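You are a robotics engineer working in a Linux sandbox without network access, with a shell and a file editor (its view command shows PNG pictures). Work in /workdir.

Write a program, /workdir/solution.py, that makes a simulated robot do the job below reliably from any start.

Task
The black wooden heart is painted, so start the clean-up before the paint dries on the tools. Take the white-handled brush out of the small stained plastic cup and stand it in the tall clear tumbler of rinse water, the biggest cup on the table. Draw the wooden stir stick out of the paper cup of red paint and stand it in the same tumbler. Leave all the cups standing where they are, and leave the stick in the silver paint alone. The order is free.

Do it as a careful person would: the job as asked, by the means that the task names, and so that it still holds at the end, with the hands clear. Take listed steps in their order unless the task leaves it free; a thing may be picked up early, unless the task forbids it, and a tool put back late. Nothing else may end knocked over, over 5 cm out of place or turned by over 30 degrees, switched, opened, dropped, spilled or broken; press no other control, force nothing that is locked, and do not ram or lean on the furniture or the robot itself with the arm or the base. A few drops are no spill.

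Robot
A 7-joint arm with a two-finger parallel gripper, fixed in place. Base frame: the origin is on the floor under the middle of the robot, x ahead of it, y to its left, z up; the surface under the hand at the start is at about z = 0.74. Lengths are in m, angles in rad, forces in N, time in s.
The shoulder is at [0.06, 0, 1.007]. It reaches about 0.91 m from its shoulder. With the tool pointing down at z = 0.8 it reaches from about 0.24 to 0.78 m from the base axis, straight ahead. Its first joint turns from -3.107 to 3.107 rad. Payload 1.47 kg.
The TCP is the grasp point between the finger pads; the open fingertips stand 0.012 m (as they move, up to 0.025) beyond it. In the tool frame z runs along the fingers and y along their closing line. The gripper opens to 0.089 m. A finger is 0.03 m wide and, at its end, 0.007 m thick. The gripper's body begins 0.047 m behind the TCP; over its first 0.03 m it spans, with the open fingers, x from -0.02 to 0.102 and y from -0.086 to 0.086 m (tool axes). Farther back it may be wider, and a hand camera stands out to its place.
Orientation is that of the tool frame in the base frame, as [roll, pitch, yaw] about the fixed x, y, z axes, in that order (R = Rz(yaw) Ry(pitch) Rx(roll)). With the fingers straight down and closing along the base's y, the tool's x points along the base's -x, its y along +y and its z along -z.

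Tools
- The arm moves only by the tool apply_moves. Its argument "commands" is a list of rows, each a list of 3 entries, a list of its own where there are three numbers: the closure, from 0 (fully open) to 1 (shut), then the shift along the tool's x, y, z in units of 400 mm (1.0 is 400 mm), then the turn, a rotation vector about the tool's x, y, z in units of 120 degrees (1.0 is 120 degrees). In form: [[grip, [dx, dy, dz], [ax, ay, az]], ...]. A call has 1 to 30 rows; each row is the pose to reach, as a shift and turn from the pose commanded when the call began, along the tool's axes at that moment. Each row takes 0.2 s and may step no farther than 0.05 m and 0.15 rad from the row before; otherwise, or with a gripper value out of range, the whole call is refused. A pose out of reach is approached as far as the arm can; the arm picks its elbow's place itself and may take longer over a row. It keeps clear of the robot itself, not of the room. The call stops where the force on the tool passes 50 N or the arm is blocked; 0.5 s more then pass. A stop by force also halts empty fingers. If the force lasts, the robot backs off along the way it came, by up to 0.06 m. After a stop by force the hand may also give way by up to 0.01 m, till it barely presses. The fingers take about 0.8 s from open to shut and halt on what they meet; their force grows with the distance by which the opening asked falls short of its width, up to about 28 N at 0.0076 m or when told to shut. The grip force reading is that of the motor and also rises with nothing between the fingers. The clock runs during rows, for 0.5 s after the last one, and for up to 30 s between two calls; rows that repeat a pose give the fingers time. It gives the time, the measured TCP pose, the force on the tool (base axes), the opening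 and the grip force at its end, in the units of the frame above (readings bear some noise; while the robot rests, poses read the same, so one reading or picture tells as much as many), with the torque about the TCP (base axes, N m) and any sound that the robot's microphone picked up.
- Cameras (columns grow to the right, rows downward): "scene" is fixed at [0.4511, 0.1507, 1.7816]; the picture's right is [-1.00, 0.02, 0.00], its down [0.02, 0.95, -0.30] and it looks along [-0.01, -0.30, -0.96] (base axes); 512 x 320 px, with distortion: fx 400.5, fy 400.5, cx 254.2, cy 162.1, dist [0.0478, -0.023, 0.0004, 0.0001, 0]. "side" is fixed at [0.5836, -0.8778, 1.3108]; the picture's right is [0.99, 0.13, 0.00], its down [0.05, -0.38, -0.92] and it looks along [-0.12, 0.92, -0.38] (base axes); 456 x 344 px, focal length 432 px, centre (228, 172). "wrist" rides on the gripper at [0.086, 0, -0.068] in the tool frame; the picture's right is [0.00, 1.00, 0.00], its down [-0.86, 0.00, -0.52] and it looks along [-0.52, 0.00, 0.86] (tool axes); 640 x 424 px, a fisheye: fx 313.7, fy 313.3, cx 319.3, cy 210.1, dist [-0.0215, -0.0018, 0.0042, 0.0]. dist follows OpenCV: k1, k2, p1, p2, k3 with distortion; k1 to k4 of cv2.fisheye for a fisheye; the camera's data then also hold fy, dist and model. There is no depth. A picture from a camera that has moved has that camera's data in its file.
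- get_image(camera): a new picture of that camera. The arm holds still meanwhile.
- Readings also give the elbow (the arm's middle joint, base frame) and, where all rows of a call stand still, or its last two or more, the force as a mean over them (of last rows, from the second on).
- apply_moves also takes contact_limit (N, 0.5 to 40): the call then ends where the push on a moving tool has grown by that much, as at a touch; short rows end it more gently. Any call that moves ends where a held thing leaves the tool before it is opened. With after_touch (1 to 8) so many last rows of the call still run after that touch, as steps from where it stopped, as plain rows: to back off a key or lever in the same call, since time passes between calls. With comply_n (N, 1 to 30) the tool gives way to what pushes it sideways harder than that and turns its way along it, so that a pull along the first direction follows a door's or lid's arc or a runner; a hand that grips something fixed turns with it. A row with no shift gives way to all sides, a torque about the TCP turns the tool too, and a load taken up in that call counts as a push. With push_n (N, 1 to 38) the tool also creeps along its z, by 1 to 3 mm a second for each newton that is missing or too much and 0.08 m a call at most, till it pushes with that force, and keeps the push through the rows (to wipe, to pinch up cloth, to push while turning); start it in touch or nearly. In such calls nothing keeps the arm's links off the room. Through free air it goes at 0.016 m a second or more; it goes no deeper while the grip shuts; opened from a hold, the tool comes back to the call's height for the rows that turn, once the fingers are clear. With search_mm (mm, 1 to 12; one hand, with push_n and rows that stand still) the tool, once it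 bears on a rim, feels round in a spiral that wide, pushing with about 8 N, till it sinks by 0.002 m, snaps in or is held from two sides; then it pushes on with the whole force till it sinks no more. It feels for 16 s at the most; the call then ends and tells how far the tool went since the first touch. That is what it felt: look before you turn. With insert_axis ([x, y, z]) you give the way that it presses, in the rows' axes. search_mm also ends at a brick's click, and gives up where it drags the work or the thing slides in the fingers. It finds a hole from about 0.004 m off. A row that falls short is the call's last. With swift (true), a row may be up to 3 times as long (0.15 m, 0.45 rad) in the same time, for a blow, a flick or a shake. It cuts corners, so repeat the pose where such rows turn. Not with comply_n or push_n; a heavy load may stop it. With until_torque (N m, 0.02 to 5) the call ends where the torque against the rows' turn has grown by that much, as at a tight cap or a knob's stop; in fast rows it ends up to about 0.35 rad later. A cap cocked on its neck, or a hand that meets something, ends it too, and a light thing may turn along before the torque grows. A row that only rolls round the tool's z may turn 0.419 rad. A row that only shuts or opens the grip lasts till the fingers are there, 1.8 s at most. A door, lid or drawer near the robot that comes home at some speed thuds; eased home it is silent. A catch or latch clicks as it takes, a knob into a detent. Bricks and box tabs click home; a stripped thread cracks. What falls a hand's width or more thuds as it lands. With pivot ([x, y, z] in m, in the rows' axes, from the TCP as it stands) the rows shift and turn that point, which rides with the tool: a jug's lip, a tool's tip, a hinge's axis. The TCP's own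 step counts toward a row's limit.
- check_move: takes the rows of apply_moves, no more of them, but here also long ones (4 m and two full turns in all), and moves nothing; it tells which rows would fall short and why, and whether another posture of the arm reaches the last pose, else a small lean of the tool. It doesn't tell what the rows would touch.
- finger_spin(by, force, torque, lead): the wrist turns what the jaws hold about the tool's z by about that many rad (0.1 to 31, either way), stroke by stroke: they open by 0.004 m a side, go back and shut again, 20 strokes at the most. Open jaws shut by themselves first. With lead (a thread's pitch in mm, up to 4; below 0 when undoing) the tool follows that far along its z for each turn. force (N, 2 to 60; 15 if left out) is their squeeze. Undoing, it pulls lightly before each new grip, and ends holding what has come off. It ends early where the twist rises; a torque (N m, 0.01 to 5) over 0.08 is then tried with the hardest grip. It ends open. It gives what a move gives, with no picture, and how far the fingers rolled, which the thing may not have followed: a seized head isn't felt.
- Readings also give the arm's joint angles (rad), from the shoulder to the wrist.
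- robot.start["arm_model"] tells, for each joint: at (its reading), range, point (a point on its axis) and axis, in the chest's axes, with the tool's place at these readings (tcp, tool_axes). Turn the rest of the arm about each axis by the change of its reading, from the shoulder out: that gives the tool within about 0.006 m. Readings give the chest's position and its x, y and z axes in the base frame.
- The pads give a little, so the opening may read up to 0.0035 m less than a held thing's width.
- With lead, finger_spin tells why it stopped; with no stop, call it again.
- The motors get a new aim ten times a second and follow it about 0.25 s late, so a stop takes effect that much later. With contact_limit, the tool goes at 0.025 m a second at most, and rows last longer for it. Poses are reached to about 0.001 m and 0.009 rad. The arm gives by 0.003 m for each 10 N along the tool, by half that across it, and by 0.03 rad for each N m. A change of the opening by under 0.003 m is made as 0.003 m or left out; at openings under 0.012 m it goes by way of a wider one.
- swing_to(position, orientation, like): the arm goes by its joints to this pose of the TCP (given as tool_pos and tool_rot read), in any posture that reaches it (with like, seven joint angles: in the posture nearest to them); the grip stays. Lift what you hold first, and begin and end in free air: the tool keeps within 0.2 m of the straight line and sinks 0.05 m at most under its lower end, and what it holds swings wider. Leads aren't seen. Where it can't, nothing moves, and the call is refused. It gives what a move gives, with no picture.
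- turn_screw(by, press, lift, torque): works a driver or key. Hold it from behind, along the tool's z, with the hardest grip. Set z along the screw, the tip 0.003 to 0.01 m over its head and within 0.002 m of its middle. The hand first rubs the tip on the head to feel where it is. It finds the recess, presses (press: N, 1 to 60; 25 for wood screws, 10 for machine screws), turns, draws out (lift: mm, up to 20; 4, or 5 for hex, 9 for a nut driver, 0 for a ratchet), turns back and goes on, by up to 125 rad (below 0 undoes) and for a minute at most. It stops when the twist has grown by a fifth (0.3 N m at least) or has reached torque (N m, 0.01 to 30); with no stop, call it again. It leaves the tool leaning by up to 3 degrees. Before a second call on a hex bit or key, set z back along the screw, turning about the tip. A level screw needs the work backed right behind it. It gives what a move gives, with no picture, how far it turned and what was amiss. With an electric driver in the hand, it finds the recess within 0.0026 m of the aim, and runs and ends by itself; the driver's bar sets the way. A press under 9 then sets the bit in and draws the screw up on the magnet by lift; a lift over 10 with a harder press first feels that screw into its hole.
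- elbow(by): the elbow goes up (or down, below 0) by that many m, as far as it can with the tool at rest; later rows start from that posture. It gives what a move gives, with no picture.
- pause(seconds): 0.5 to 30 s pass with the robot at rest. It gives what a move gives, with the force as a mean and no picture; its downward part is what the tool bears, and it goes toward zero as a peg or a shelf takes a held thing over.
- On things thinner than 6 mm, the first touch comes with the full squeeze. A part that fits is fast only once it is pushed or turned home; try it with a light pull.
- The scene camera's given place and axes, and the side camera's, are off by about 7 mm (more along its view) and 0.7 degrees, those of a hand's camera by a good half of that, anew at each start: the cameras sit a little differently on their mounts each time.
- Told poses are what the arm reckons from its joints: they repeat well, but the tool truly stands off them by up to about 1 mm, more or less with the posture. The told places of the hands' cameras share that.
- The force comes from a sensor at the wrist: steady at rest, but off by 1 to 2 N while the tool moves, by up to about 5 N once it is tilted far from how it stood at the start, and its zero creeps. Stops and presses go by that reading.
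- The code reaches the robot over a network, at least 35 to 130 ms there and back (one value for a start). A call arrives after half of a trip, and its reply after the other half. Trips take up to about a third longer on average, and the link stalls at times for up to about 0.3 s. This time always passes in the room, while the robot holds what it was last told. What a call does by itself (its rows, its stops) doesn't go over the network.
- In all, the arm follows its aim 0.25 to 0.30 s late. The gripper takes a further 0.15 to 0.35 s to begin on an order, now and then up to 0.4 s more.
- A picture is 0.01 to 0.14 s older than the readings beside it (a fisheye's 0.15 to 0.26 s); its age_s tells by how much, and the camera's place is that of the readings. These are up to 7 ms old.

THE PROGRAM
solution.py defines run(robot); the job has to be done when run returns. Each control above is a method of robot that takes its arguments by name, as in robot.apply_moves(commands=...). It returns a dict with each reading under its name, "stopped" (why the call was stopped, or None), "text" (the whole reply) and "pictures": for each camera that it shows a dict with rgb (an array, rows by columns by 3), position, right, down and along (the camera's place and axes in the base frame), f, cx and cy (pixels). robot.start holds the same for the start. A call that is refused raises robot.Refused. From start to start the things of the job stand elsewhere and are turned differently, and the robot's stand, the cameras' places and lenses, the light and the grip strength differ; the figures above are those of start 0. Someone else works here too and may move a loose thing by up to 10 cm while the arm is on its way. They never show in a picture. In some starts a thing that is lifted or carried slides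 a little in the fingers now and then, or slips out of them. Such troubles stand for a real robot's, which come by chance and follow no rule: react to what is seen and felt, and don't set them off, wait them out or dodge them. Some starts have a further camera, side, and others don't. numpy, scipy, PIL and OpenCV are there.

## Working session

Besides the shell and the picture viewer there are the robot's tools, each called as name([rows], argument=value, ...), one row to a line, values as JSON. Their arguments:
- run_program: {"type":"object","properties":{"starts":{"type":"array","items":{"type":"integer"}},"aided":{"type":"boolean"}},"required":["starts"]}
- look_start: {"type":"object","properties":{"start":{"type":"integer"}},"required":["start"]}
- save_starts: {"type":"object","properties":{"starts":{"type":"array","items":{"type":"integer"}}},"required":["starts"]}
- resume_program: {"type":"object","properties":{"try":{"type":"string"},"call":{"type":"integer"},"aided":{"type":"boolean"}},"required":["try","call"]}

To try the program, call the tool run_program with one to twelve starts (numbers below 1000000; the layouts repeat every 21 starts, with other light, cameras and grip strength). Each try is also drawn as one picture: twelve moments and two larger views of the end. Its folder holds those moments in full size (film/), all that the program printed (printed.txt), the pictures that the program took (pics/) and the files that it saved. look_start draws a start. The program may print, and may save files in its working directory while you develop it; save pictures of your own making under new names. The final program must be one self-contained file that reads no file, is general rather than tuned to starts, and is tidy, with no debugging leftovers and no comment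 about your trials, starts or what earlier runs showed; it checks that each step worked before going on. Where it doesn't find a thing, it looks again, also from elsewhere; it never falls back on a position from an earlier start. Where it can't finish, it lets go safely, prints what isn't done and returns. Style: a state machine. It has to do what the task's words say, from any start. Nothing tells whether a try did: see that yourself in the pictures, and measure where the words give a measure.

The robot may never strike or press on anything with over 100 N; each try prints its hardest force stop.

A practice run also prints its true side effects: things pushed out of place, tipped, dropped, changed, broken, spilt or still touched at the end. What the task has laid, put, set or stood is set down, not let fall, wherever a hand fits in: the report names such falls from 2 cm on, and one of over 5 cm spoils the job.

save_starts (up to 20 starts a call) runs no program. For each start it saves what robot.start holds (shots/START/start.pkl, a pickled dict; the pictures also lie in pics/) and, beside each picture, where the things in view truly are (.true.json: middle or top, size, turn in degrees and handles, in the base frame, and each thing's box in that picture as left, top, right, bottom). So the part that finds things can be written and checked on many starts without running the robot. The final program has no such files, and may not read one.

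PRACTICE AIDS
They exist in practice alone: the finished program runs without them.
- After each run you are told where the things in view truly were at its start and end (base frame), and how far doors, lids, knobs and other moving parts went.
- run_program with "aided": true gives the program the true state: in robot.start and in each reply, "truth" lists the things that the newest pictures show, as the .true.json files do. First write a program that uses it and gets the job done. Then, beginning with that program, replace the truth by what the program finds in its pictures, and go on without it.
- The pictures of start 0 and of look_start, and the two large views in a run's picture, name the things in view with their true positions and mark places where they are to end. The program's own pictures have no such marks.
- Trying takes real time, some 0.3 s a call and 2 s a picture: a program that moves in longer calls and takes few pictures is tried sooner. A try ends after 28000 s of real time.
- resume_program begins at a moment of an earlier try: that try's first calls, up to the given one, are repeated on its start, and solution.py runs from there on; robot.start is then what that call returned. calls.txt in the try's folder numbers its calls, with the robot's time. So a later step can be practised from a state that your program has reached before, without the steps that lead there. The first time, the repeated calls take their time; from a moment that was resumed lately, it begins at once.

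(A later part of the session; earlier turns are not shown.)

run_program(starts=[151,152,153,154,155,156], aided=true)

```text
start 151: the program ran to its end; ended at 158 s after 108 calls; force stops 0; side effects: none; picture: runs/029_start151/film.png
truly, at the start (base frame, m): art brush middle [0.822, -0.067, 0.814], turned 179.0 degrees; rinse cup middle [0.229, -0.063, 0.795], turned 163.0 degrees; red stir stick middle [0.577, -0.154, 0.791], turned -20.0 degrees; gold paint flip lid middle [0.532, -0.354, 0.836], turned to -0.0 degrees (shut 0.0, open 150.0); gold paint cap middle [0.532, -0.354, 0.824], turned -1.0 degrees; pearl paint flip lid middle [0.557, -0.298, 0.836], turned to -0.0 degrees (shut 0.0, open 150.0)
truly, at the end (base frame, m): art brush middle [0.822, -0.067, 0.814], turned 179.0 degrees; rinse cup middle [0.229, -0.063, 0.795], turned 163.0 degrees; red stir stick middle [0.226, -0.064, 0.79], turned -85.0 degrees
truly, parts that move: gold paint flip lid turns from 0 (shut) to 150 (open) degrees: -0 at the start, -0 to -0 on the way, -0 at the end; pearl paint flip lid turns from 0 (shut) to 150 (open) degrees: -0 at the start, -0 to -0 on the way, -0 at the end
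The stir stick slipped out of the fingers; looking for it.
The stir stick stands in the tumbler.
NOT DONE: the brush is not seen standing in the tumbler.

start 152: the program ran to its end; ended at 194 s after 124 calls; force stops 3, the hardest at 60 N; side effects: water jar was pushed out of place; red stick was dropped, not set down; picture: runs/029_start152/film.png
truly, at the start (base frame, m): art brush middle [0.872, -0.067, 0.814], turned 179.0 degrees; rinse cup middle [0.383, -0.243, 0.795], turned 125.0 degrees; red stir stick middle [0.627, -0.154, 0.791], turned -20.0 degrees; pearl paint flip lid middle [0.607, -0.298, 0.836], turned to -0.0 degrees (shut 0.0, open 150.0); pearl paint cap middle [0.607, -0.298, 0.824], turned -5.0 degrees; gold paint flip lid middle [0.582, -0.354, 0.836], turned to -0.0 degrees (shut 0.0, open 150.0); gold paint cap middle [0.582, -0.354, 0.824], turned -1.0 degrees; red paint tube middle [0.673, -0.04, 0.83], turned 173.0 degrees; red paint cup middle [0.635, -0.139, 0.768], turned -6.0 degrees; pearl paint bottle middle [0.607, -0.298, 0.784], turned -5.0 degrees; gold paint bottle middle [0.582, -0.354, 0.784], turned -1.0 degrees
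truly, at the end (base frame, m): art brush middle [0.872, -0.067, 0.814], turned 179.0 degrees; rinse cup middle [0.418, -0.269, 0.796], turned 82.0 degrees; red stir stick middle [0.458, -0.262, 0.741], turned -19.0 degrees; gold paint flip lid middle [0.582, -0.354, 0.836], turned to -0.0 degrees (shut 0.0, open 150.0); gold paint cap middle [0.582, -0.354, 0.824], turned -1.0 degrees; pearl paint flip lid middle [0.607, -0.298, 0.836], turned to -0.0 degrees (shut 0.0, open 150.0); pearl paint cap middle [0.607, -0.298, 0.824], turned -5.0 degrees; gold paint bottle middle [0.582, -0.354, 0.784], turned -1.0 degrees; pearl paint bottle middle [0.607, -0.298, 0.784], turned -5.0 degrees; red paint cup middle [0.635, -0.139, 0.768], turned -6.0 degrees; gold paint cup middle [0.697, -0.158, 0.768], turned -10.0 degrees; portion cup middle [0.744, -0.371, 0.766], turned 161.0 degrees; red paint tube middle [0.673, -0.04, 0.83], turned 173.0 degrees; tube cap middle [0.673, -0.04, 0.751], turned 173.0 degrees; portion cup middle [0.741, -0.499, 0.766], turned 157.0 degrees; texture paste tube middle [0.73, -0.011, 0.837], turned 169.0 degrees
truly, parts that move: pearl paint flip lid turns from 0 (shut) to 150 (open) degrees: -0 at the start, -0 to -0 on the way, -0 at the end; gold paint flip lid turns from 0 (shut) to 150 (open) degrees: -0 at the start, -0 to -0 on the way, -0 at the end
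The stir stick slipped out of the fingers; looking for it.
Leaving the stir stick: too many attempts.
NOT DONE: the stir stick is not seen standing in the tumbler.
NOT DONE: the brush is not seen standing in the tumbler.

start 153: the program ran to its end; ended at 136 s after 76 calls; force stops 0; side effects: none; picture: runs/029_start153/film.png
truly, at the start (base frame, m): art brush middle [0.822, -0.017, 0.814], turned 179.0 degrees; rinse cup middle [0.366, -0.083, 0.795], turned -12.0 degrees; red stir stick middle [0.577, -0.104, 0.791], turned -20.0 degrees; red paint tube middle [0.623, 0.01, 0.83], turned 173.0 degrees; texture paste tube middle [0.68, 0.039, 0.837], turned 169.0 degrees
truly, at the end (base frame, m): art brush middle [0.822, -0.017, 0.814], turned 179.0 degrees; rinse cup middle [0.366, -0.083, 0.795], turned -12.0 degrees; red stir stick middle [0.347, -0.092, 0.799], turned -53.0 degrees; pearl paint flip lid middle [0.557, -0.248, 0.836], turned to -0.0 degrees (shut 0.0, open 150.0); pearl paint cap middle [0.557, -0.248, 0.824], turned -5.0 degrees; gold paint flip lid middle [0.532, -0.304, 0.836], turned to -0.0 degrees (shut 0.0, open 150.0); gold paint cap middle [0.532, -0.304, 0.824], turned -1.0 degrees; pearl paint bottle middle [0.557, -0.248, 0.784], turned -5.0 degrees; red paint cup middle [0.585, -0.089, 0.768], turned -6.0 degrees; gold paint bottle middle [0.532, -0.304, 0.784], turned -1.0 degrees; red paint tube middle [0.623, 0.01, 0.83], turned 173.0 degrees; gold paint cup middle [0.647, -0.108, 0.768], turned -10.0 degrees; tube cap middle [0.623, 0.01, 0.751], turned 173.0 degrees; texture paste tube middle [0.68, 0.039, 0.837], turned 169.0 degrees
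truly, parts that move: pearl paint flip lid turns from 0 (shut) to 150 (open) degrees: -0 at the start, -0 to -0 on the way, -0 at the end; gold paint flip lid turns from 0 (shut) to 150 (open) degrees: -0 at the start, -0 to -0 on the way, -0 at the end
The stir stick slipped out of the fingers; looking for it.
The stir stick stands in the tumbler.
NOT DONE: the brush is not seen standing in the tumbler.

start 154: the program ran to its end; ended at 281 s after 164 calls; force stops 1, the hardest at 61 N; side effects: red stick was dropped, not set down; picture: runs/029_start154/film.png
truly, at the start (base frame, m): art brush middle [0.822, -0.067, 0.814], turned 179.0 degrees; rinse cup middle [0.374, -0.069, 0.795], turned 3.0 degrees; red stir stick middle [0.577, -0.154, 0.791], turned -20.0 degrees; pearl paint flip lid middle [0.557, -0.298, 0.836], turned to -0.0 degrees (shut 0.0, open 150.0); gold paint flip lid middle [0.532, -0.354, 0.836], turned to -0.0 degrees (shut 0.0, open 150.0); pearl paint cap middle [0.557, -0.298, 0.824], turned -5.0 degrees; gold paint cap middle [0.532, -0.354, 0.824], turned -1.0 degrees; pearl paint bottle middle [0.557, -0.298, 0.784], turned -5.0 degrees; gold paint bottle middle [0.532, -0.354, 0.784], turned -1.0 degrees; red paint cup middle [0.585, -0.139, 0.768], turned -6.0 degrees; red paint tube middle [0.623, -0.04, 0.83], turned 173.0 degrees; gold paint cup middle [0.647, -0.158, 0.768], turned -10.0 degrees
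truly, at the end (base frame, m): art brush middle [0.822, -0.067, 0.814], turned 179.0 degrees; rinse cup middle [0.368, -0.055, 0.795], turned -2.0 degrees; red stir stick middle [0.457, -0.119, 0.741], turned -63.0 degrees; pearl paint flip lid middle [0.557, -0.298, 0.836], turned to -0.0 degrees (shut 0.0, open 150.0); pearl paint cap middle [0.557, -0.298, 0.824], turned -5.0 degrees; red paint cup middle [0.583, -0.136, 0.768], turned -2.0 degrees; gold paint flip lid middle [0.532, -0.354, 0.836], turned to -0.0 degrees (shut 0.0, open 150.0); red paint tube middle [0.623, -0.04, 0.83], turned 173.0 degrees; gold paint cap middle [0.532, -0.354, 0.824], turned -1.0 degrees; pearl paint bottle middle [0.557, -0.298, 0.784], turned -5.0 degrees; gold paint bottle middle [0.532, -0.354, 0.784], turned -1.0 degrees; gold paint cup middle [0.647, -0.158, 0.768], turned -10.0 degrees; texture paste tube middle [0.68, -0.011, 0.837], turned 169.0 degrees; tube cap middle [0.623, -0.04, 0.751], turned 173.0 degrees; silver stir stick middle [0.732, -0.096, 0.791], turned 87.0 degrees; silver paint cup middle [0.714, -0.095, 0.768], turned -14.0 degrees
truly, parts that move: pearl paint flip lid turns from 0 (shut) to 150 (open) degrees: -0 at the start, -0 to -0 on the way, -0 at the end; gold paint flip lid turns from 0 (shut) to 150 (open) degrees: -0 at the start, -0 to -0 on the way, -0 at the end
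The stir stick slipped out of the fingers; looking for it.
The stir stick slipped out of the fingers; looking for it.
The stir stick slipped out of the fingers; looking for it.
Leaving the stir stick: too many attempts.
NOT DONE: the stir stick is not seen standing in the tumbler.
NOT DONE: the brush is not seen standing in the tumbler.

start 155: the program ran to its end; ended at 135 s after 84 calls; force stops 0; side effects: none; picture: runs/029_start155/film.png
truly, at the start (base frame, m): art brush middle [0.872, -0.017, 0.814], turned 179.0 degrees; rinse cup middle [0.399, -0.092, 0.795], turned -33.0 degrees; red stir stick middle [0.627, -0.104, 0.791], turned -20.0 degrees; red paint tube middle [0.673, 0.01, 0.83], turned 173.0 degrees
truly, at the end (base frame, m): art brush middle [0.872, -0.017, 0.814], turned 179.0 degrees; rinse cup middle [0.399, -0.092, 0.795], turned -33.0 degrees; red stir stick middle [0.397, -0.094, 0.79], turned -66.0 degrees; pearl paint flip lid middle [0.607, -0.248, 0.836], turned to -0.0 degrees (shut 0.0, open 150.0); pearl paint cap middle [0.607, -0.248, 0.824], turned -5.0 degrees; gold paint flip lid middle [0.582, -0.304, 0.836], turned to -0.0 degrees (shut 0.0, open 150.0); gold paint cap middle [0.582, -0.304, 0.824], turned -1.0 degrees; red paint cup middle [0.635, -0.089, 0.768], turned -6.0 degrees; red paint tube middle [0.673, 0.01, 0.83], turned 173.0 degrees; pearl paint bottle middle [0.607, -0.248, 0.784], turned -5.0 degrees; gold paint bottle middle [0.582, -0.304, 0.784], turned -1.0 degrees
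truly, parts that move: pearl paint flip lid turns from 0 (shut) to 150 (open) degrees: -0 at the start, -0 to -0 on the way, -0 at the end; gold paint flip lid turns from 0 (shut) to 150 (open) degrees: -0 at the start, -0 to -0 on the way, -0 at the end
The stir stick slipped out of the fingers; looking for it.
The stir stick stands in the tumbler.
NOT DONE: the brush is not seen standing in the tumbler.

start 156: the program ran to its end; ended at 187 s after 115 calls; force stops 0; side effects: none; picture: runs/029_start156/film.png
truly, at the start (base frame, m): art brush middle [0.822, -0.017, 0.814], turned 179.0 degrees; rinse cup middle [0.266, -0.061, 0.795], turned 17.0 degrees; red stir stick middle [0.577, -0.104, 0.791], turned -20.0 degrees; gold paint flip lid middle [0.532, -0.304, 0.836], turned to -0.0 degrees (shut 0.0, open 150.0); gold paint cap middle [0.532, -0.304, 0.824], turned -1.0 degrees; pearl paint flip lid middle [0.557, -0.248, 0.836], turned to -0.0 degrees (shut 0.0, open 150.0); pearl paint cap middle [0.557, -0.248, 0.824], turned -5.0 degrees; gold paint bottle middle [0.532, -0.304, 0.784], turned -1.0 degrees; pearl paint bottle middle [0.557, -0.248, 0.784], turned -5.0 degrees
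truly, at the end (base frame, m): art brush middle [0.822, -0.017, 0.814], turned 179.0 degrees; rinse cup middle [0.266, -0.061, 0.795], turned 17.0 degrees; red stir stick middle [0.248, -0.07, 0.798], turned -60.0 degrees; pearl paint flip lid middle [0.557, -0.248, 0.836], turned to -0.0 degrees (shut 0.0, open 150.0); pearl paint cap middle [0.557, -0.248, 0.824], turned -5.0 degrees; gold paint flip lid middle [0.532, -0.304, 0.836], turned to -0.0 degrees (shut 0.0, open 150.0); gold paint cap middle [0.532, -0.304, 0.824], turned -1.0 degrees; red paint cup middle [0.585, -0.089, 0.768], turned -6.0 degrees; red paint tube middle [0.623, 0.01, 0.83], turned 173.0 degrees; pearl paint bottle middle [0.557, -0.248, 0.784], turned -5.0 degrees
truly, parts that move: gold paint flip lid turns from 0 (shut) to 150 (open) degrees: -0 at the start, -0 to -0 on the way, -0 at the end; pearl paint flip lid turns from 0 (shut) to 150 (open) degrees: -0 at the start, -0 to -0 on the way, -0 at the end
The stir stick slipped out of the fingers; looking for it.
The stir stick slipped out of the fingers; looking for it.
The stir stick stands in the tumbler.
NOT DONE: the brush is not seen standing in the tumbler.
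```

```bash
cd /workdir && wc -l src/*.py && cat src/50_plan.py
```

```text
   99 src/10_geom.py
   80 src/20_arm.py
  145 src/30_view.py
  301 src/40_find.py
  163 src/50_plan.py
  307 src/60_job.py
 1095 total
# ----- Planning looks, picks and placings -----

GRASP_OPENING, RELEASE_OPENING = 0.036, 0.022
SIGHT = 0.38  # what is looked at lies this far off the fingers' direction, in the clear part of the picture
TRAVEL_HEIGHT = TABLE + TALLEST + 0.08


@dataclass
class Way:
    """Places of the hand, all with one rotation."""
    rot: np.ndarray

    def shifted(self, shift):
        return replace(self, **{name: pos + shift for name, pos in vars(self).items() if name != "rot"})


@dataclass
class Pick(Way):
    """The way to take a tool, in the order in which its places are passed."""
    hover: np.ndarray
    ready: np.ndarray
    grasp: np.ndarray
    drawn: np.ndarray
    lifted: np.ndarray


@dataclass
class Place(Way):
    """The way to stand a held tool in the tumbler."""
    hover: np.ndarray
    entry: np.ndarray
    down: np.ndarray


def at_height(pos, height):
    return np.array([pos[0], pos[1], height])


def carry_height(kind):
    return TABLE + TALLEST + 0.02 + kind.length - kind.grip


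def euler_grid(order, *degrees):
    """All combinations of the angles, as rotation matrices and as rows of radians."""
    angles = np.radians(np.stack(np.meshgrid(*degrees, indexing="ij"), -1).reshape(-1, len(degrees)))
    return Rotation.from_euler(order, angles).as_matrix(), angles


def placed(points, positions, rots):
    return positions[:, None] + points @ rots.transpose(0, 2, 1)


def strain(kin, positions, rots):
    """Cost of poses for the arm: a tilted hand, a low camera, and the wrist very near or very far."""
    span = np.linalg.norm(positions - WRIST_LENGTH * rots[:, :, 2] - kin.points[0], axis=1)
    tilt = np.arccos(np.clip(-rots[:, 2, 2], -1, 1))
    stretched, folded = ramp(span, 0.695, 0.74), ramp(-span, -0.3, -0.21)
    return (tilt / 0.8) ** 2 - 0.5 * rots[:, 2, 0] + 3 * stretched ** 2 + 3 * folded ** 2


def reachable(kin, positions, rot):
    """Whether the arm can pass through the places in one upright posture."""
    q = kin.posture(positions[0], rot)
    for pos in positions[1:]:
        q = None if q is None else kin.solve(pos, rot, q)
    return q is not None


def glance_pose(pos, rot, target):
    """The pose with the hand tipped at the wrist, as little as need be, for a clear view of the target."""
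    wrist = pos - WRIST_LENGTH * rot[:, 2]
    for _ in range(4):
        x, y, z = rot.T @ (target - pos) - CAMERA_IN_TOOL
        pitch, roll = np.arctan2(-x, z) - SIGHT, np.arctan2(-y, z)
        rot = rot @ turn((roll - np.clip(roll, -0.3, 0.3), np.clip(pitch, -0.12, 0.12) - pitch, 0), 0.6)
        pos = at_height(wrist + WRIST_LENGTH * rot[:, 2], pos[2])
    return pos, rot


def look_options(eye, target, kin):
    """Tool poses that put the camera at the eye, or as near as the arm allows, aimed at the target; best first."""
    outward, distance = unit(eye * (1, 1, 0)), np.hypot(*eye[:2])
    for radius in np.linspace(max(distance, 0.3), np.clip(distance, 0.42, 0.72), 6):
        place = radius * outward + eye[2] * UP
        rots, angles = euler_grid("ZY", np.arange(-120, 121, 30), np.degrees(SIGHT))
        rots = frame(target - place, outward) @ rots
        positions = place - rots @ CAMERA_IN_TOOL
        for k in np.argsort(strain(kin, positions, rots) + 0.3 * angles[:, 0] ** 2)[:4]:
            yield positions[k], rots[k]


def pick_options(rod, clutter, kin):
    """Ways to take a tool by its clean end, best first.

    The fingers close across the tool, slanted against it and spun round it. A flat tool is taken by its edges;
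    off the table, only the fingertips' corners get hold of them. The camera should see the tool from the side on
    the way in, and not come to hang beside it.
    """
    spins, most_slant = ((0, 180), 70) if rod.kind.flat else (np.arange(0, 360, 15), 90)
    rots, angles = euler_grid("ZYZ", spins, 180 + np.arange(0, most_slant + 1, 5), (0, 180))
    rots, slant = frame(rod.axis, UP) @ rots, angles[:, 1] - np.pi
    grip, draw = rod.point(0.024 if rod.lies else rod.kind.grip), 0.075 * unit(UP + rod.axis * rod.axis[2])
    tips = box_points(hand_boxes(rod.kind.width)[:6:5], 1)
    grasps = grip + np.outer(np.maximum(TABLE + 0.003 - grip[2] - (rots[:, 2] @ tips.T).min(1), 0), UP)
    readies = grasps - 0.05 * rots[:, :, 2]
    hand = box_points(hand_boxes(GRASP_OPENING), 0.012)
    points = placed(hand, grasps, rots)
    end_on = ramp(unit(readies + rots @ CAMERA_IN_TOOL - rod.top) @ rod.axis, 0.8, 0.9)
    camera_low = ramp(-rots[:, :, 0] @ rod.axis, 0.6, 0.9)
    cost = strain(kin, grasps + draw, rots) + (slant / 0.55) ** 2 + 3 * end_on + 2 * camera_low
    cost += 0.1 * (clutter.crowding(points) + clutter.crowding(placed(hand, readies, rots)))
    usable = np.flatnonzero((rots[:, 2, 2] < -0.4) & (points[..., 2].min(1) > TABLE))
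    for k in sorted(usable, key=cost.__getitem__)[:150]:
        rot, ready, grasp = rots[k], readies[k], grasps[k]
        lifted = at_height(grasp + draw, carry_height(rod.kind)) - 0.06 * unit(grasp * (1, 1, 0))
        pick = Pick(rot, at_height(ready, TRAVEL_HEIGHT), ready, grasp, grasp + draw, lifted)
        if reachable(kin, [pick.hover, ready, grasp, pick.drawn, lifted], rot):
            yield pick


def wall_gap(points, tumbler):
    """How far points that come straight down stay from the tumbler's wall; below 0 never."""
    radius = np.linalg.norm(points[..., :2] - tumbler[:2], axis=-1)
    height = points[..., 2] - TABLE
    inner = BOTTOM_RADIUS + (RIM_RADIUS - BOTTOM_RADIUS) * ramp(height, 0, RIM_HEIGHT)
    return np.hypot(np.maximum(np.maximum(inner - radius, radius - RIM_RADIUS), 0), np.maximum(height - RIM_HEIGHT, 0))


def fit_cost(hand, lines, width, tumbler, taken):
    """Cost of rows of the hand's and the held tool's points, by the room from the wall and from taken points."""
    hand_gap, rod_gap = wall_gap(hand, tumbler).min(1), wall_gap(lines, tumbler).min(1) - width / 2
    cost = 3 * ramp(-hand_gap, -0.016, 0) ** 2 + 3 * ramp(-rod_gap, -0.018, 0) ** 2
    for point in taken:
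        nearest = np.linalg.norm(lines[..., :2] - point[:2], axis=-1).min(1)
        cost += 12 / len(taken) * ramp(-nearest, -0.02, -0.005)
    return np.where((hand_gap < 0.006) | (rod_gap < 0.003), np.inf, cost)


def place_options(held, tumbler, taken, clutter, kin, rot_now):
    """Ways to stand a held tool (given in the tool frame) in the tumbler beside the taken points, best first.

    The tool goes down to the bottom; only where the hand doesn't fit in does it stop a little short.
    """
    leans, angles = euler_grid("ZYZ", np.arange(0, 360, 30), (6, 14, 22, 30), np.arange(0, 360, 30))
    rots = leans @ frame(held.axis, np.array([0.0, 1.0, 0.0])).T
    bottoms = tumbler + BOTTOM_HEIGHT * UP - 0.045 * leans[:, :, 2] * (1, 1, 0) - rots @ held.foot
    hand = box_points(hand_boxes(RELEASE_OPENING), 0.012)
    points, lines = placed(hand, bottoms, rots), placed(held.line(), bottoms, rots)
    effort = np.maximum(strain(kin, bottoms, rots), strain(kin, bottoms + TALLEST * UP, rots))
    effort += (angles[:, 1] / 0.55) ** 2 + 0.15 * (3 - (rots * rot_now).sum((1, 2))) + 0.03 * clutter.crowding(points)
    lowest, front = points[..., 2].min(1), points[:, hand[:, 2] > -0.101]
    ring = heading(np.arange(12) * np.pi / 6)
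    offsets = np.vstack([np.zeros(3), 0.008 * ring[::2], 0.016 * ring])
    for short in (0, 0.008, 0.016, 0.03):
        shifts = offsets + short * UP
        costs = effort + [fit_cost(front + shift, lines + shift, held.kind.width, tumbler, taken) for shift in shifts]
        usable = np.flatnonzero(np.isfinite(costs.min(0)) & (lowest + short > TABLE + 0.01))
        for k in sorted(usable, key=costs.min(0).__getitem__)[:80]:
            rot, down = rots[k], bottoms[k] + shifts[costs[:, k].argmin()]
            hover = at_height(down, carry_height(held.kind))
            if reachable(kin, [hover, down], rot):
                entry = down + (RIM_HEIGHT + 0.015 - short) * UP
                yield Place(rot, hover, entry, down if short else down - 0.008 * UP)
```

```bash
cd /workdir && cat src/60_job.py
```

```text
# ----- The job -----

class State(Enum):
    SURVEY = auto()
    CHOOSE = auto()
    LOCATE = auto()
    APPROACH = auto()
    GRASP = auto()
    DRAW = auto()
    CARRY = auto()
    LOWER = auto()
    RELEASE = auto()
    CONFIRM = auto()
    PUT_BACK = auto()
    FINISHED = auto()


# Camera stations over the table: bearing from the robot (degrees), distance of the camera and of its aim.
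STATIONS = [[(0, 0.42, 0.42), (10, 0.73, 0.77), (-15, 0.74, 0.77), (-40, 0.54, 0.57)],
            [(-35, 0.74, 0.80), (-65, 0.62, 0.66), (-45, 0.40, 0.36)],
            [(35, 0.40, 0.36), (60, 0.60, 0.63), (32, 0.72, 0.78)]]
STATION_HEIGHT, CLOSE_HEIGHT = TABLE + 0.47, TABLE + 0.38
LIMITS = {State.SURVEY: 5, State.LOCATE: 8, State.GRASP: 5, State.CARRY: 14}


class Job:
    """The state machine: each state is a method that returns the next state."""

    def __init__(self, robot):
        self.robot, self.arm = robot, Arm(robot)
        self.todo, self.done = [STICK, BRUSH], []
        self.visits = Counter()
        self.mount_shift = None
        self.views, self.rods, self.tumbler = [], {}, None
        self.pick = self.place = self.held = None
        self.touches, self.doubted = [], []
        self.earlier = {}  # for each tool that has slipped out, the pictures from before
        self.resurveyed = False  # whether the tumbler has been found anew since the tool in turn was first grasped

    kind = property(lambda self: self.todo[0])

    def run(self):
        state = State.SURVEY
        while state is not State.FINISHED:
            self.visits[state] += 1
            if self.visits[state] > LIMITS.get(state, 40):
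                state = self.give_up("too many attempts")
            else:
                state = getattr(self, state.name.lower())()
        self.rise()
        for kind in (STICK, BRUSH):
            print(f"The {kind.name} stands in the tumbler." if kind in self.done
                  else f"NOT DONE: the {kind.name} is not seen standing in the tumbler.")

    # States

    def survey(self):
        """Look over the table, from more and more places, till the tumbler and the tool in turn are found."""
        self.views = []
        for stations, least in zip(STATIONS, (SURE, LIKELY, POSSIBLE)):
            for bearing, distance, aim in stations:
                outward = heading(np.radians(bearing))
                self.look_from(distance * outward + STATION_HEIGHT * UP, aim * outward + TABLE * UP)
            if not self.views:
                continue
            self.calibrate()
            if not self.held:
                for kind in self.todo:
                    self.rods[kind] = find_rod(kind, self.views, WORKSPACE, least, doubted=self.doubted,
                                               earlier=self.earlier.get(kind))
            if self.rods[self.kind] and self.find_tumbler():
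                self.resurveyed = self.visits[State.GRASP] > 0
                return State.CARRY if self.held else State.LOCATE
        return self.give_up("the tumbler is not found" if self.rods.get(self.kind) else "it is not found")

    def choose(self):
        """Turn to the next tool."""
        self.visits.clear()
        self.resurveyed = False
        if not self.todo:
            return State.FINISHED
        return State.LOCATE if self.tumbler is not None and self.rods.get(self.kind) else State.SURVEY

    def locate(self):
        """Measure the tool from close by, from both sides of the plane that it leans in."""
        guess = self.rods[self.kind]
        if guess.stands_in(self.tumbler):
            return State.CONFIRM
        views, area = self.inspect(guess.middle, guess.axis, (110, -110)), around(guess.middle, 0.16)
        rod = find_rod(self.kind, views, area, LIKELY, guess, earlier=self.earlier.get(self.kind)) if views else None
        if rod is None:
            self.doubted.append(guess)
            return State.SURVEY
        self.rods[self.kind] = rod
        return State.LOCATE if np.linalg.norm(rod.top - guess.top) > 0.02 else State.APPROACH

    def approach(self):
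        """Bring the open fingers before the tool's end and see that it is still there."""
        arm, rod = self.arm, self.rods[self.kind]
        clutter = Clutter(self.views, rod.top)
        clutter.clear(rod.line(), 0.012 + 0.025 * rod.axis[2], min(rod.top[2] - 0.04, TABLE + 0.065))
        clutter.fill([self.tumbler], RIM_RADIUS + 0.01, TABLE + RIM_HEIGHT + 0.01)
        for pick in islice(pick_options(rod, clutter, arm.kin), 5):
            way = [(pos, pick.rot) for pos in (pick.ready, pick.grasp, pick.drawn, pick.lifted)]
            if self.travel(pick.hover, pick.rot) and arm.can_move(way):
                break
        else:
            return self.give_up("it is out of reach")
        arm.set_opening(GRASP_OPENING)
        if not arm.move(way[:1]):
            return State.LOCATE
        shift, score = find_shift(rod, self.look())
        tolerance = 0.01 if self.visits[State.APPROACH] == 1 else 0.018  # an offset that recurs is the camera's own
        if score < (POSSIBLE if rod.lies else LIKELY) or np.linalg.norm(shift) > tolerance:
            return State.LOCATE
        across = pick.rot[:, 1] * (shift @ pick.rot[:, 1])
        self.pick, self.rods[self.kind] = pick.shifted(across), rod.transformed(across)
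        return State.GRASP

    def grasp(self):
        """Slip the fingers round the tool's end, shut them and feel that it is between them."""
        arm, pick = self.arm, self.pick
        if arm.move([(pick.ready, pick.rot)], step=0.025) and arm.move([(pick.grasp, pick.rot)], step=0.012):
            if self.rods[self.kind].lies:
                arm.move([(pick.grasp - 0.01 * UP, pick.rot)], step=0.001, contact_limit=2.5)
            arm.set_opening(0)
            if self.is_holding():
                self.held = self.rods[self.kind].transformed(-arm.rot.T @ arm.pos, arm.rot.T)
                return State.DRAW
            arm.set_opening(GRASP_OPENING)
        arm.move([(pick.ready, pick.rot)], step=0.02)
        return State.LOCATE

    def draw(self):
        """Draw the tool out, clear of its cup's rim, and lift it over everything on the table."""
        arm, pick = self.arm, self.pick
        if arm.move([(pick.drawn, pick.rot)], step=0.012):
            arm.move([(pick.lifted, pick.rot)], step=0.03)
        self.touches = []
        return State.CARRY if self.is_holding() else self.lost()

    def carry(self):
        """Bring the tool over the tumbler and see that the tumbler is still there."""
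        arm = self.arm
        self.rise()
        clutter = Clutter(self.views, self.tumbler)
        clutter.clear([self.tumbler], RIM_RADIUS + 0.03, TABLE)
        taken = [p for kind in self.done for p in self.rods[kind].line()[::2]] + self.touches
        for place in islice(place_options(self.held, self.tumbler, taken, clutter, arm.kin, arm.rot), 8):
            glance = glance_pose(place.hover, place.rot, self.tumbler + RIM_HEIGHT / 2 * UP)
            way = [glance, (place.hover, place.rot), (place.down, place.rot)]
            arrived = arm.can_move(way) and arm.move(way[:1])
            if not arrived and self.is_holding():
                arrived = self.travel(*way[0]) and arm.can_move(way[1:])
            if not self.is_holding():
                return self.lost()
            if arrived:
                break
        else:
            return self.give_up("the tumbler is out of reach") if self.resurveyed else State.SURVEY
        self.place = place
        return self.check_tumbler() or State.LOWER

    def lower(self):
        """Lower the tool into the tumbler by touch, till it stands on the bottom."""
        arm, rot = self.arm, self.place.rot
        if not arm.move([(self.place.hover, rot), (self.place.entry, rot)], step=0.03):
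            return State.CARRY if self.is_holding() else self.lost()
        detour = self.check_tumbler()
        if detour:
            return detour
        entry, down = self.place.entry, self.place.down
        if arm.move([(entry, rot), (down + 0.028 * UP, rot)], step=0.005, contact_limit=2.5):
            arm.move([(down, rot)], step=0.002, contact_limit=2.5)
        if not self.is_holding():
            return self.lost()
        foot, short = self.held.transformed(arm.pos, arm.rot).foot, arm.pos[2] - down[2]
        again = any(abs(foot[2] - touch[2]) < 0.003 for touch in self.touches)
        self.touches.append(foot)
        if short > (0.05 if again else 0.024):
            return State.CARRY
        return self.check_tumbler() or State.RELEASE

    def release(self):
        """Open just wide enough to free the tool, and leave straight upward."""
        arm = self.arm
        arm.set_opening(RELEASE_OPENING)
        self.rods[self.kind], self.held = self.held.transformed(arm.pos, arm.rot), None
        arm.move([(arm.pos + 0.06 * UP, arm.rot)], step=0.012)
        return State.CONFIRM

    def confirm(self):
        """See from three sides that the tool stands in the tumbler."""
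        views = self.inspect(self.tumbler + RIM_HEIGHT / 2 * UP, self.rods[self.kind].axis, (60, 180, -60))
        seen = views and self.accept_tumbler(*follow_tumbler(views, self.tumbler))
        rod = find_standing(self.kind, views, self.tumbler) if seen else None
        if rod is None:
            return State.SURVEY
        self.rods[self.kind] = rod
        self.done.append(self.todo.pop(0))
        return State.CHOOSE

    def put_back(self):
        """Return the held tool to where it came from, or else set it down right here, and let go."""
        arm, pick = self.arm, self.pick
        if self.travel(pick.lifted, pick.rot) and arm.move([(pick.drawn, pick.rot)], step=0.02):
            arm.move([(pick.grasp, pick.rot)], step=0.003, contact_limit=2.5)
        else:
            arm.move([(at_height(arm.pos, TABLE), arm.rot)], step=0.003, contact_limit=2.5)
        arm.set_opening(GRASP_OPENING)
        arm.move([(arm.pos - 0.05 * arm.rot[:, 2], arm.rot)], step=0.02)
        self.held = None
        return State.CHOOSE

    # Transitions shared by several states

    def lost(self):
        """The tool has left the fingers: it has to be found anew, in the tumbler or elsewhere."""
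        print(f"The {self.kind.name} slipped out of the fingers; looking for it.")
        self.earlier.setdefault(self.kind, list(self.views))
        self.held = None
        return State.CONFIRM

    def check_tumbler(self):
        """Look at the tumbler; None if it is still there, or is merely hidden after a new survey has found it."""
        foot, score = follow_tumbler([self.look()], self.tumbler)
        shift = foot - self.tumbler
        slight = np.linalg.norm(shift) < 0.012
        if not self.accept_tumbler(foot, score, least=0.3 if slight else 0.52):
            return None if self.resurveyed else State.SURVEY
        self.place = self.place.shifted(shift)
        return None if slight else State.CARRY

    def give_up(self, reason):
        print(f"Leaving the {self.todo.pop(0).name}: {reason}.")
        return State.PUT_BACK if self.held else State.CHOOSE

    # Moving and looking

    def is_holding(self):
        return self.arm.width > 0.0007

    def rise(self):
        arm = self.arm
        height = carry_height(self.held.kind) if self.held else TRAVEL_HEIGHT
        if arm.pos[2] < height - 0.005:
            arm.move([(at_height(arm.pos, height), arm.rot)], step=0.03)

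    def travel(self, pos, rot):
        """Go to a pose high over the table."""
        self.rise()
        return self.arm.travel(pos, rot)

    def look(self):
        picture = self.robot.get_image(camera="wrist")["pictures"]["wrist"]
        shift = np.zeros(3) if self.mount_shift is None else self.mount_shift
        return View(picture, self.arm.pos, self.arm.rot, self.arm.width, shift)

    def look_from(self, eye, target):
        """Add a picture from the eye's place, or from as near to it as the arm gets."""
        self.rise()
        if not self.held and self.arm.width < OPEN_WIDTH - 0.005:
            self.arm.set_opening(OPEN_WIDTH)
        if any(self.arm.travel(*pose) for pose in look_options(eye, target, self.arm.kin)):
            self.views.append(self.look())

    def inspect(self, target, lean, bearings):
        """Close pictures of a target from bearings (degrees) counted from a direction; none if fewer than two."""
        count = len(self.views)
        above = at_height(target, STATION_HEIGHT if self.held else CLOSE_HEIGHT)
        eyes = above + 0.1 * heading(np.arctan2(lean[1], lean[0]) + np.radians(bearings))
        for eye in sorted(eyes, key=lambda eye: np.linalg.norm(eye - self.arm.pos)):
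            self.look_from(eye, target)
        return self.views[count:] if len(self.views) > count + 1 else []

    def calibrate(self):
        """Correct the camera's place by where the open fingertips show in the pictures."""
        if self.mount_shift is None and not self.held:
            self.mount_shift = find_mount_shift(self.views)
            if self.mount_shift is not None:
                self.views = [View(v.picture, v.pos, v.rot, v.opening, self.mount_shift) for v in self.views]

    def find_tumbler(self):
        """Find the tumbler in the pictures so far, with a closer look where they leave doubt."""
        found = find_tumblers(self.views, WORKSPACE)
        if self.tumbler is not None:
            found = sorted(found + [(self.tumbler, 0.3)], key=lambda place: -place[1])
        for foot, score in found:
            views = self.inspect(foot + RIM_HEIGHT / 2 * UP, foot, (50, -50)) if 0.22 < score < 0.45 else []
            if views:
                foot, score = follow_tumbler(views, foot)
            if self.accept_tumbler(foot, score):
                return True
        return False

    def accept_tumbler(self, foot, score, least=0.42):
        """Note a place of the tumbler, and of what stands in it, if its score suffices."""
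        if score < least:
            return False
        for kind in self.done:
            self.rods[kind] = self.rods[kind].transformed(foot - self.tumbler)
        self.tumbler = foot
        return True


def run(robot):
    Job(robot).run()
```

```bash
cd /workdir && cat src/20_arm.py src/10_geom.py; cat dev/build.py dev/s.sh
```

```text
# ----- Moving the arm -----

class Arm:
    """Moves of the tool in the base frame, each checked against the readings."""

    def __init__(self, robot):
        self.robot = robot
        self.reading = robot.start
        self.kin = Kinematics(robot.start)
        self.closure = 1 - self.width / OPEN_WIDTH

    pos = property(lambda self: np.array(self.reading["tool_pos"], float))
    rot = property(lambda self: Rotation.from_euler("xyz", self.reading["tool_rot"]).as_matrix())
    joints = property(lambda self: np.array(self.reading["joint angles"], float))
    width = property(lambda self: self.reading["grip_width"])

    def row(self, pos, rot):
        shift = self.rot.T @ (pos - self.pos) / 0.4
        spin = Rotation.from_matrix(self.rot.T @ rot).as_rotvec() / np.radians(120)
        return [float(np.clip(self.closure, 0, 1)), shift.tolist(), spin.tolist()]

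    def command(self, control, **arguments):
        """Run one of the robot's controls and keep its readings; False if it is refused."""
        try:
            self.reading = control(**arguments)
        except self.robot.Refused:
            return False
        return True

    def is_at(self, pos, rot):
        return np.linalg.norm(self.pos - pos) < 0.005 and angle_between(self.rot, rot) < 0.04

    def move(self, poses, step=0.04, **options):
        """Go through the poses in straight lines; True if the last one is reached."""
        path = between((self.pos, self.rot), poses, step, 0.12)
        for first in range(0, len(path), 30):
            part = path[first:first + 30]
            accepted = self.command(self.robot.apply_moves, commands=[self.row(*pose) for pose in part], **options)
            if not accepted or self.reading["stopped"] or not self.is_at(*part[-1]):
                return False
        return True

    def can_move(self, poses):
        try:
            return "would fall short" not in self.robot.check_move(commands=[self.row(*pose) for pose in poses])
        except self.robot.Refused:
            return False

    def swing(self, pos, rot, like):
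        """Go by the joints through free air, into the posture nearest to the given one."""
        angles = Rotation.from_matrix(rot).as_euler("xyz").tolist()
        self.command(self.robot.swing_to, position=pos.tolist(), orientation=angles, like=like.tolist())
        return self.is_at(pos, rot)

    def travel(self, pos, rot):
        """Swing to a pose in an upright posture, by way of one halfway if need be; True if it is reached."""
        like = self.kin.posture(pos, rot)
        if like is None:
            return False
        if self.swing(pos, rot, like):
            return True
        halfway = (self.joints + like) / 2
        via, via_rot, _, _ = self.kin.forward(halfway)
        via[2] = max(via[2], pos[2], self.pos[2])
        return np.abs(like - halfway).max() > 0.7 and self.swing(via, via_rot, halfway) and self.swing(pos, rot, like)

    def set_opening(self, width):
        self.closure = 1 - width / OPEN_WIDTH
        self.command(self.robot.apply_moves, commands=[self.row(self.pos, self.rot)] * 2)


def between(start, poses, step, turn_step):
    """The way from start through the poses, cut into short steps."""
    path, (p0, r0) = [], start
    for p1, r1 in poses:
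        spin = Rotation.from_matrix(r0.T @ r1).as_rotvec()
        n = int(max(1, np.ceil(np.linalg.norm(p1 - p0) / step), np.ceil(np.linalg.norm(spin) / turn_step)))
        path += [(p0 + (p1 - p0) * k / n, r0 @ turn(spin, k / n)) for k in range(1, n + 1)]
        p0, r0 = p1, r1
    return path
"""Stand the red paint's stir stick and the white-handled brush in the tumbler of rinse water.

The wrist camera looks over the table from several places. The tumbler is found by the circles of its rim and its
water, each tool as a line in space on which the pictures agree. A state machine (Job) then takes the tools in
turn: it measures one from close by, draws it out by its clean end, lowers it into the tumbler by touch, lets go
and looks whether it stands there. A step that fails leads back to looking. Lengths are in m, in the base frame.
"""
from collections import Counter
from dataclasses import dataclass, replace
from enum import Enum, auto
from functools import cached_property
from itertools import islice

import cv2
import numpy as np
from scipy import ndimage, optimize
from scipy.spatial.transform import Rotation


# ----- Geometry -----

TABLE = 0.74
UP = np.array([0.0, 0.0, 1.0])
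OPEN_WIDTH = 0.089
WRIST_LENGTH = 0.25
CAMERA_IN_TOOL = np.array([0.086, 0.0, -0.068])


def unit(v):
    v = np.asarray(v, float)
    return v / np.maximum(np.linalg.norm(v, axis=-1, keepdims=True), 1e-12)


def turn(axis, angle):
    return Rotation.from_rotvec(np.asarray(axis, float) * angle).as_matrix()


def frame(z, x_hint):
    """Rotation matrix with the given z axis and its x axis as near to x_hint as can be."""
    z = unit(z)
    x = unit(x_hint - z * np.dot(x_hint, z))
    return np.column_stack([x, np.cross(z, x), z])


def heading(angle):
    return np.stack([np.cos(angle), np.sin(angle), np.zeros_like(angle)], -1)


def angle_between(rot_a, rot_b):
    return np.arccos(np.clip((np.sum(rot_a * rot_b) - 1) / 2, -1, 1))


class Kinematics:
    """The arm's chain, built from the model that the robot gives of itself."""

    def __init__(self, start):
        model = start["arm_model"]
        chest, axes = np.array(start["chest position"]), np.array(start["chest axes"]).T
        self.at = np.array(model["at"])
        self.low, self.high = np.array(model["range"]).T
        self.low[3] = 0.52  # a bent elbow keeps some reach in hand
        self.points = np.array(model["point"]) @ axes.T + chest
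        self.axes = unit(np.array(model["axis"]) @ axes.T)
        self.tcp = axes @ model["tcp"] + chest
        self.tool = Rotation.from_matrix(axes @ np.array(model["tool_axes"]).T).as_matrix()

    def forward(self, q):
        """TCP position and rotation, and each joint's point and axis."""
        steps = Rotation.from_rotvec(self.axes * (q - self.at)[:, None]).as_matrix()
        rot, shift, points, axes = np.eye(3), np.zeros(3), [], []
        for point, axis, step in zip(self.points, self.axes, steps):
            points.append(rot @ point + shift)
            axes.append(rot @ axis)
            rot = rot @ step
            shift = points[-1] - rot @ point
        return rot @ self.tcp + shift, rot @ self.tool, np.array(points), np.array(axes)

    def solve(self, pos, rot, q, margin=0.08):
        """Joint angles for a pose, reached from q with the elbow drawn upward; None if out of reach."""
        q = np.array(q, float)
        for _ in range(40):
            p, r, points, axes = self.forward(q)
            error = np.r_[pos - p, 0.3 * Rotation.from_matrix(rot @ r.T).as_rotvec()]
            if np.linalg.norm(error) < 5e-4:
                return q
            jacobian = np.vstack([np.cross(axes, p - points).T, 0.3 * axes.T])
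            inverse = jacobian.T @ np.linalg.inv(jacobian @ jacobian.T + 2e-4 * np.eye(6))
            pull = np.array([0, 0, -2 * min(np.linalg.norm(error), 0.1) * q[2], 0, 0, 0, 0])
            step = inverse @ error + pull - inverse @ (jacobian @ pull)
            q = np.clip(q + step / max(1, np.abs(step).max() / 0.4), self.low + margin, self.high - margin)
        return None

    def posture(self, pos, rot):
        """An upright posture for a pose, well inside the joints' ranges; None if there is none."""
        wrist = pos - WRIST_LENGTH * rot[:, 2]
        q = np.array([np.arctan2(wrist[1], wrist[0] - self.points[0][0]), 0, 0, 1.8, 0, 1.2, 0])
        twist = self.forward(q)[1].T @ rot
        q[6] = np.clip(np.arctan2(twist[1, 0] - twist[0, 1], twist[0, 0] + twist[1, 1]), -2.7, 2.7)
        return self.solve(pos, rot, q, margin=0.2)
import glob,sys
src='\n\n'.join(open(f).read() for f in sorted(glob.glob('/workdir/src/*.py')))
src=src.replace('"""\n\n\nfrom coll','"""\nfrom coll')
for extra in sys.argv[1:]: src+='\n\n'+open('/workdir/dev/%s.py'%extra).read()
open('/workdir/solution.py','w').write(src); compile(src,'s','exec')
#!/bin/bash
# summary of dbg logs
for d in "$@"; do echo "--- $d"; grep -v "^    #[0-9]* \(swing\|apply\).*\]  *$" /workdir/runs/$d/dbg.txt | grep -v "find_rods\|mount" | sed 's/np.float64//g; s/array//g; s/dtype=float32//; s/stopped in row/STOP/; s/the force on the tool changed by as much as was asked.*/touch/; s/  */ /g' | cut -c1-${W:-170}; done
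```

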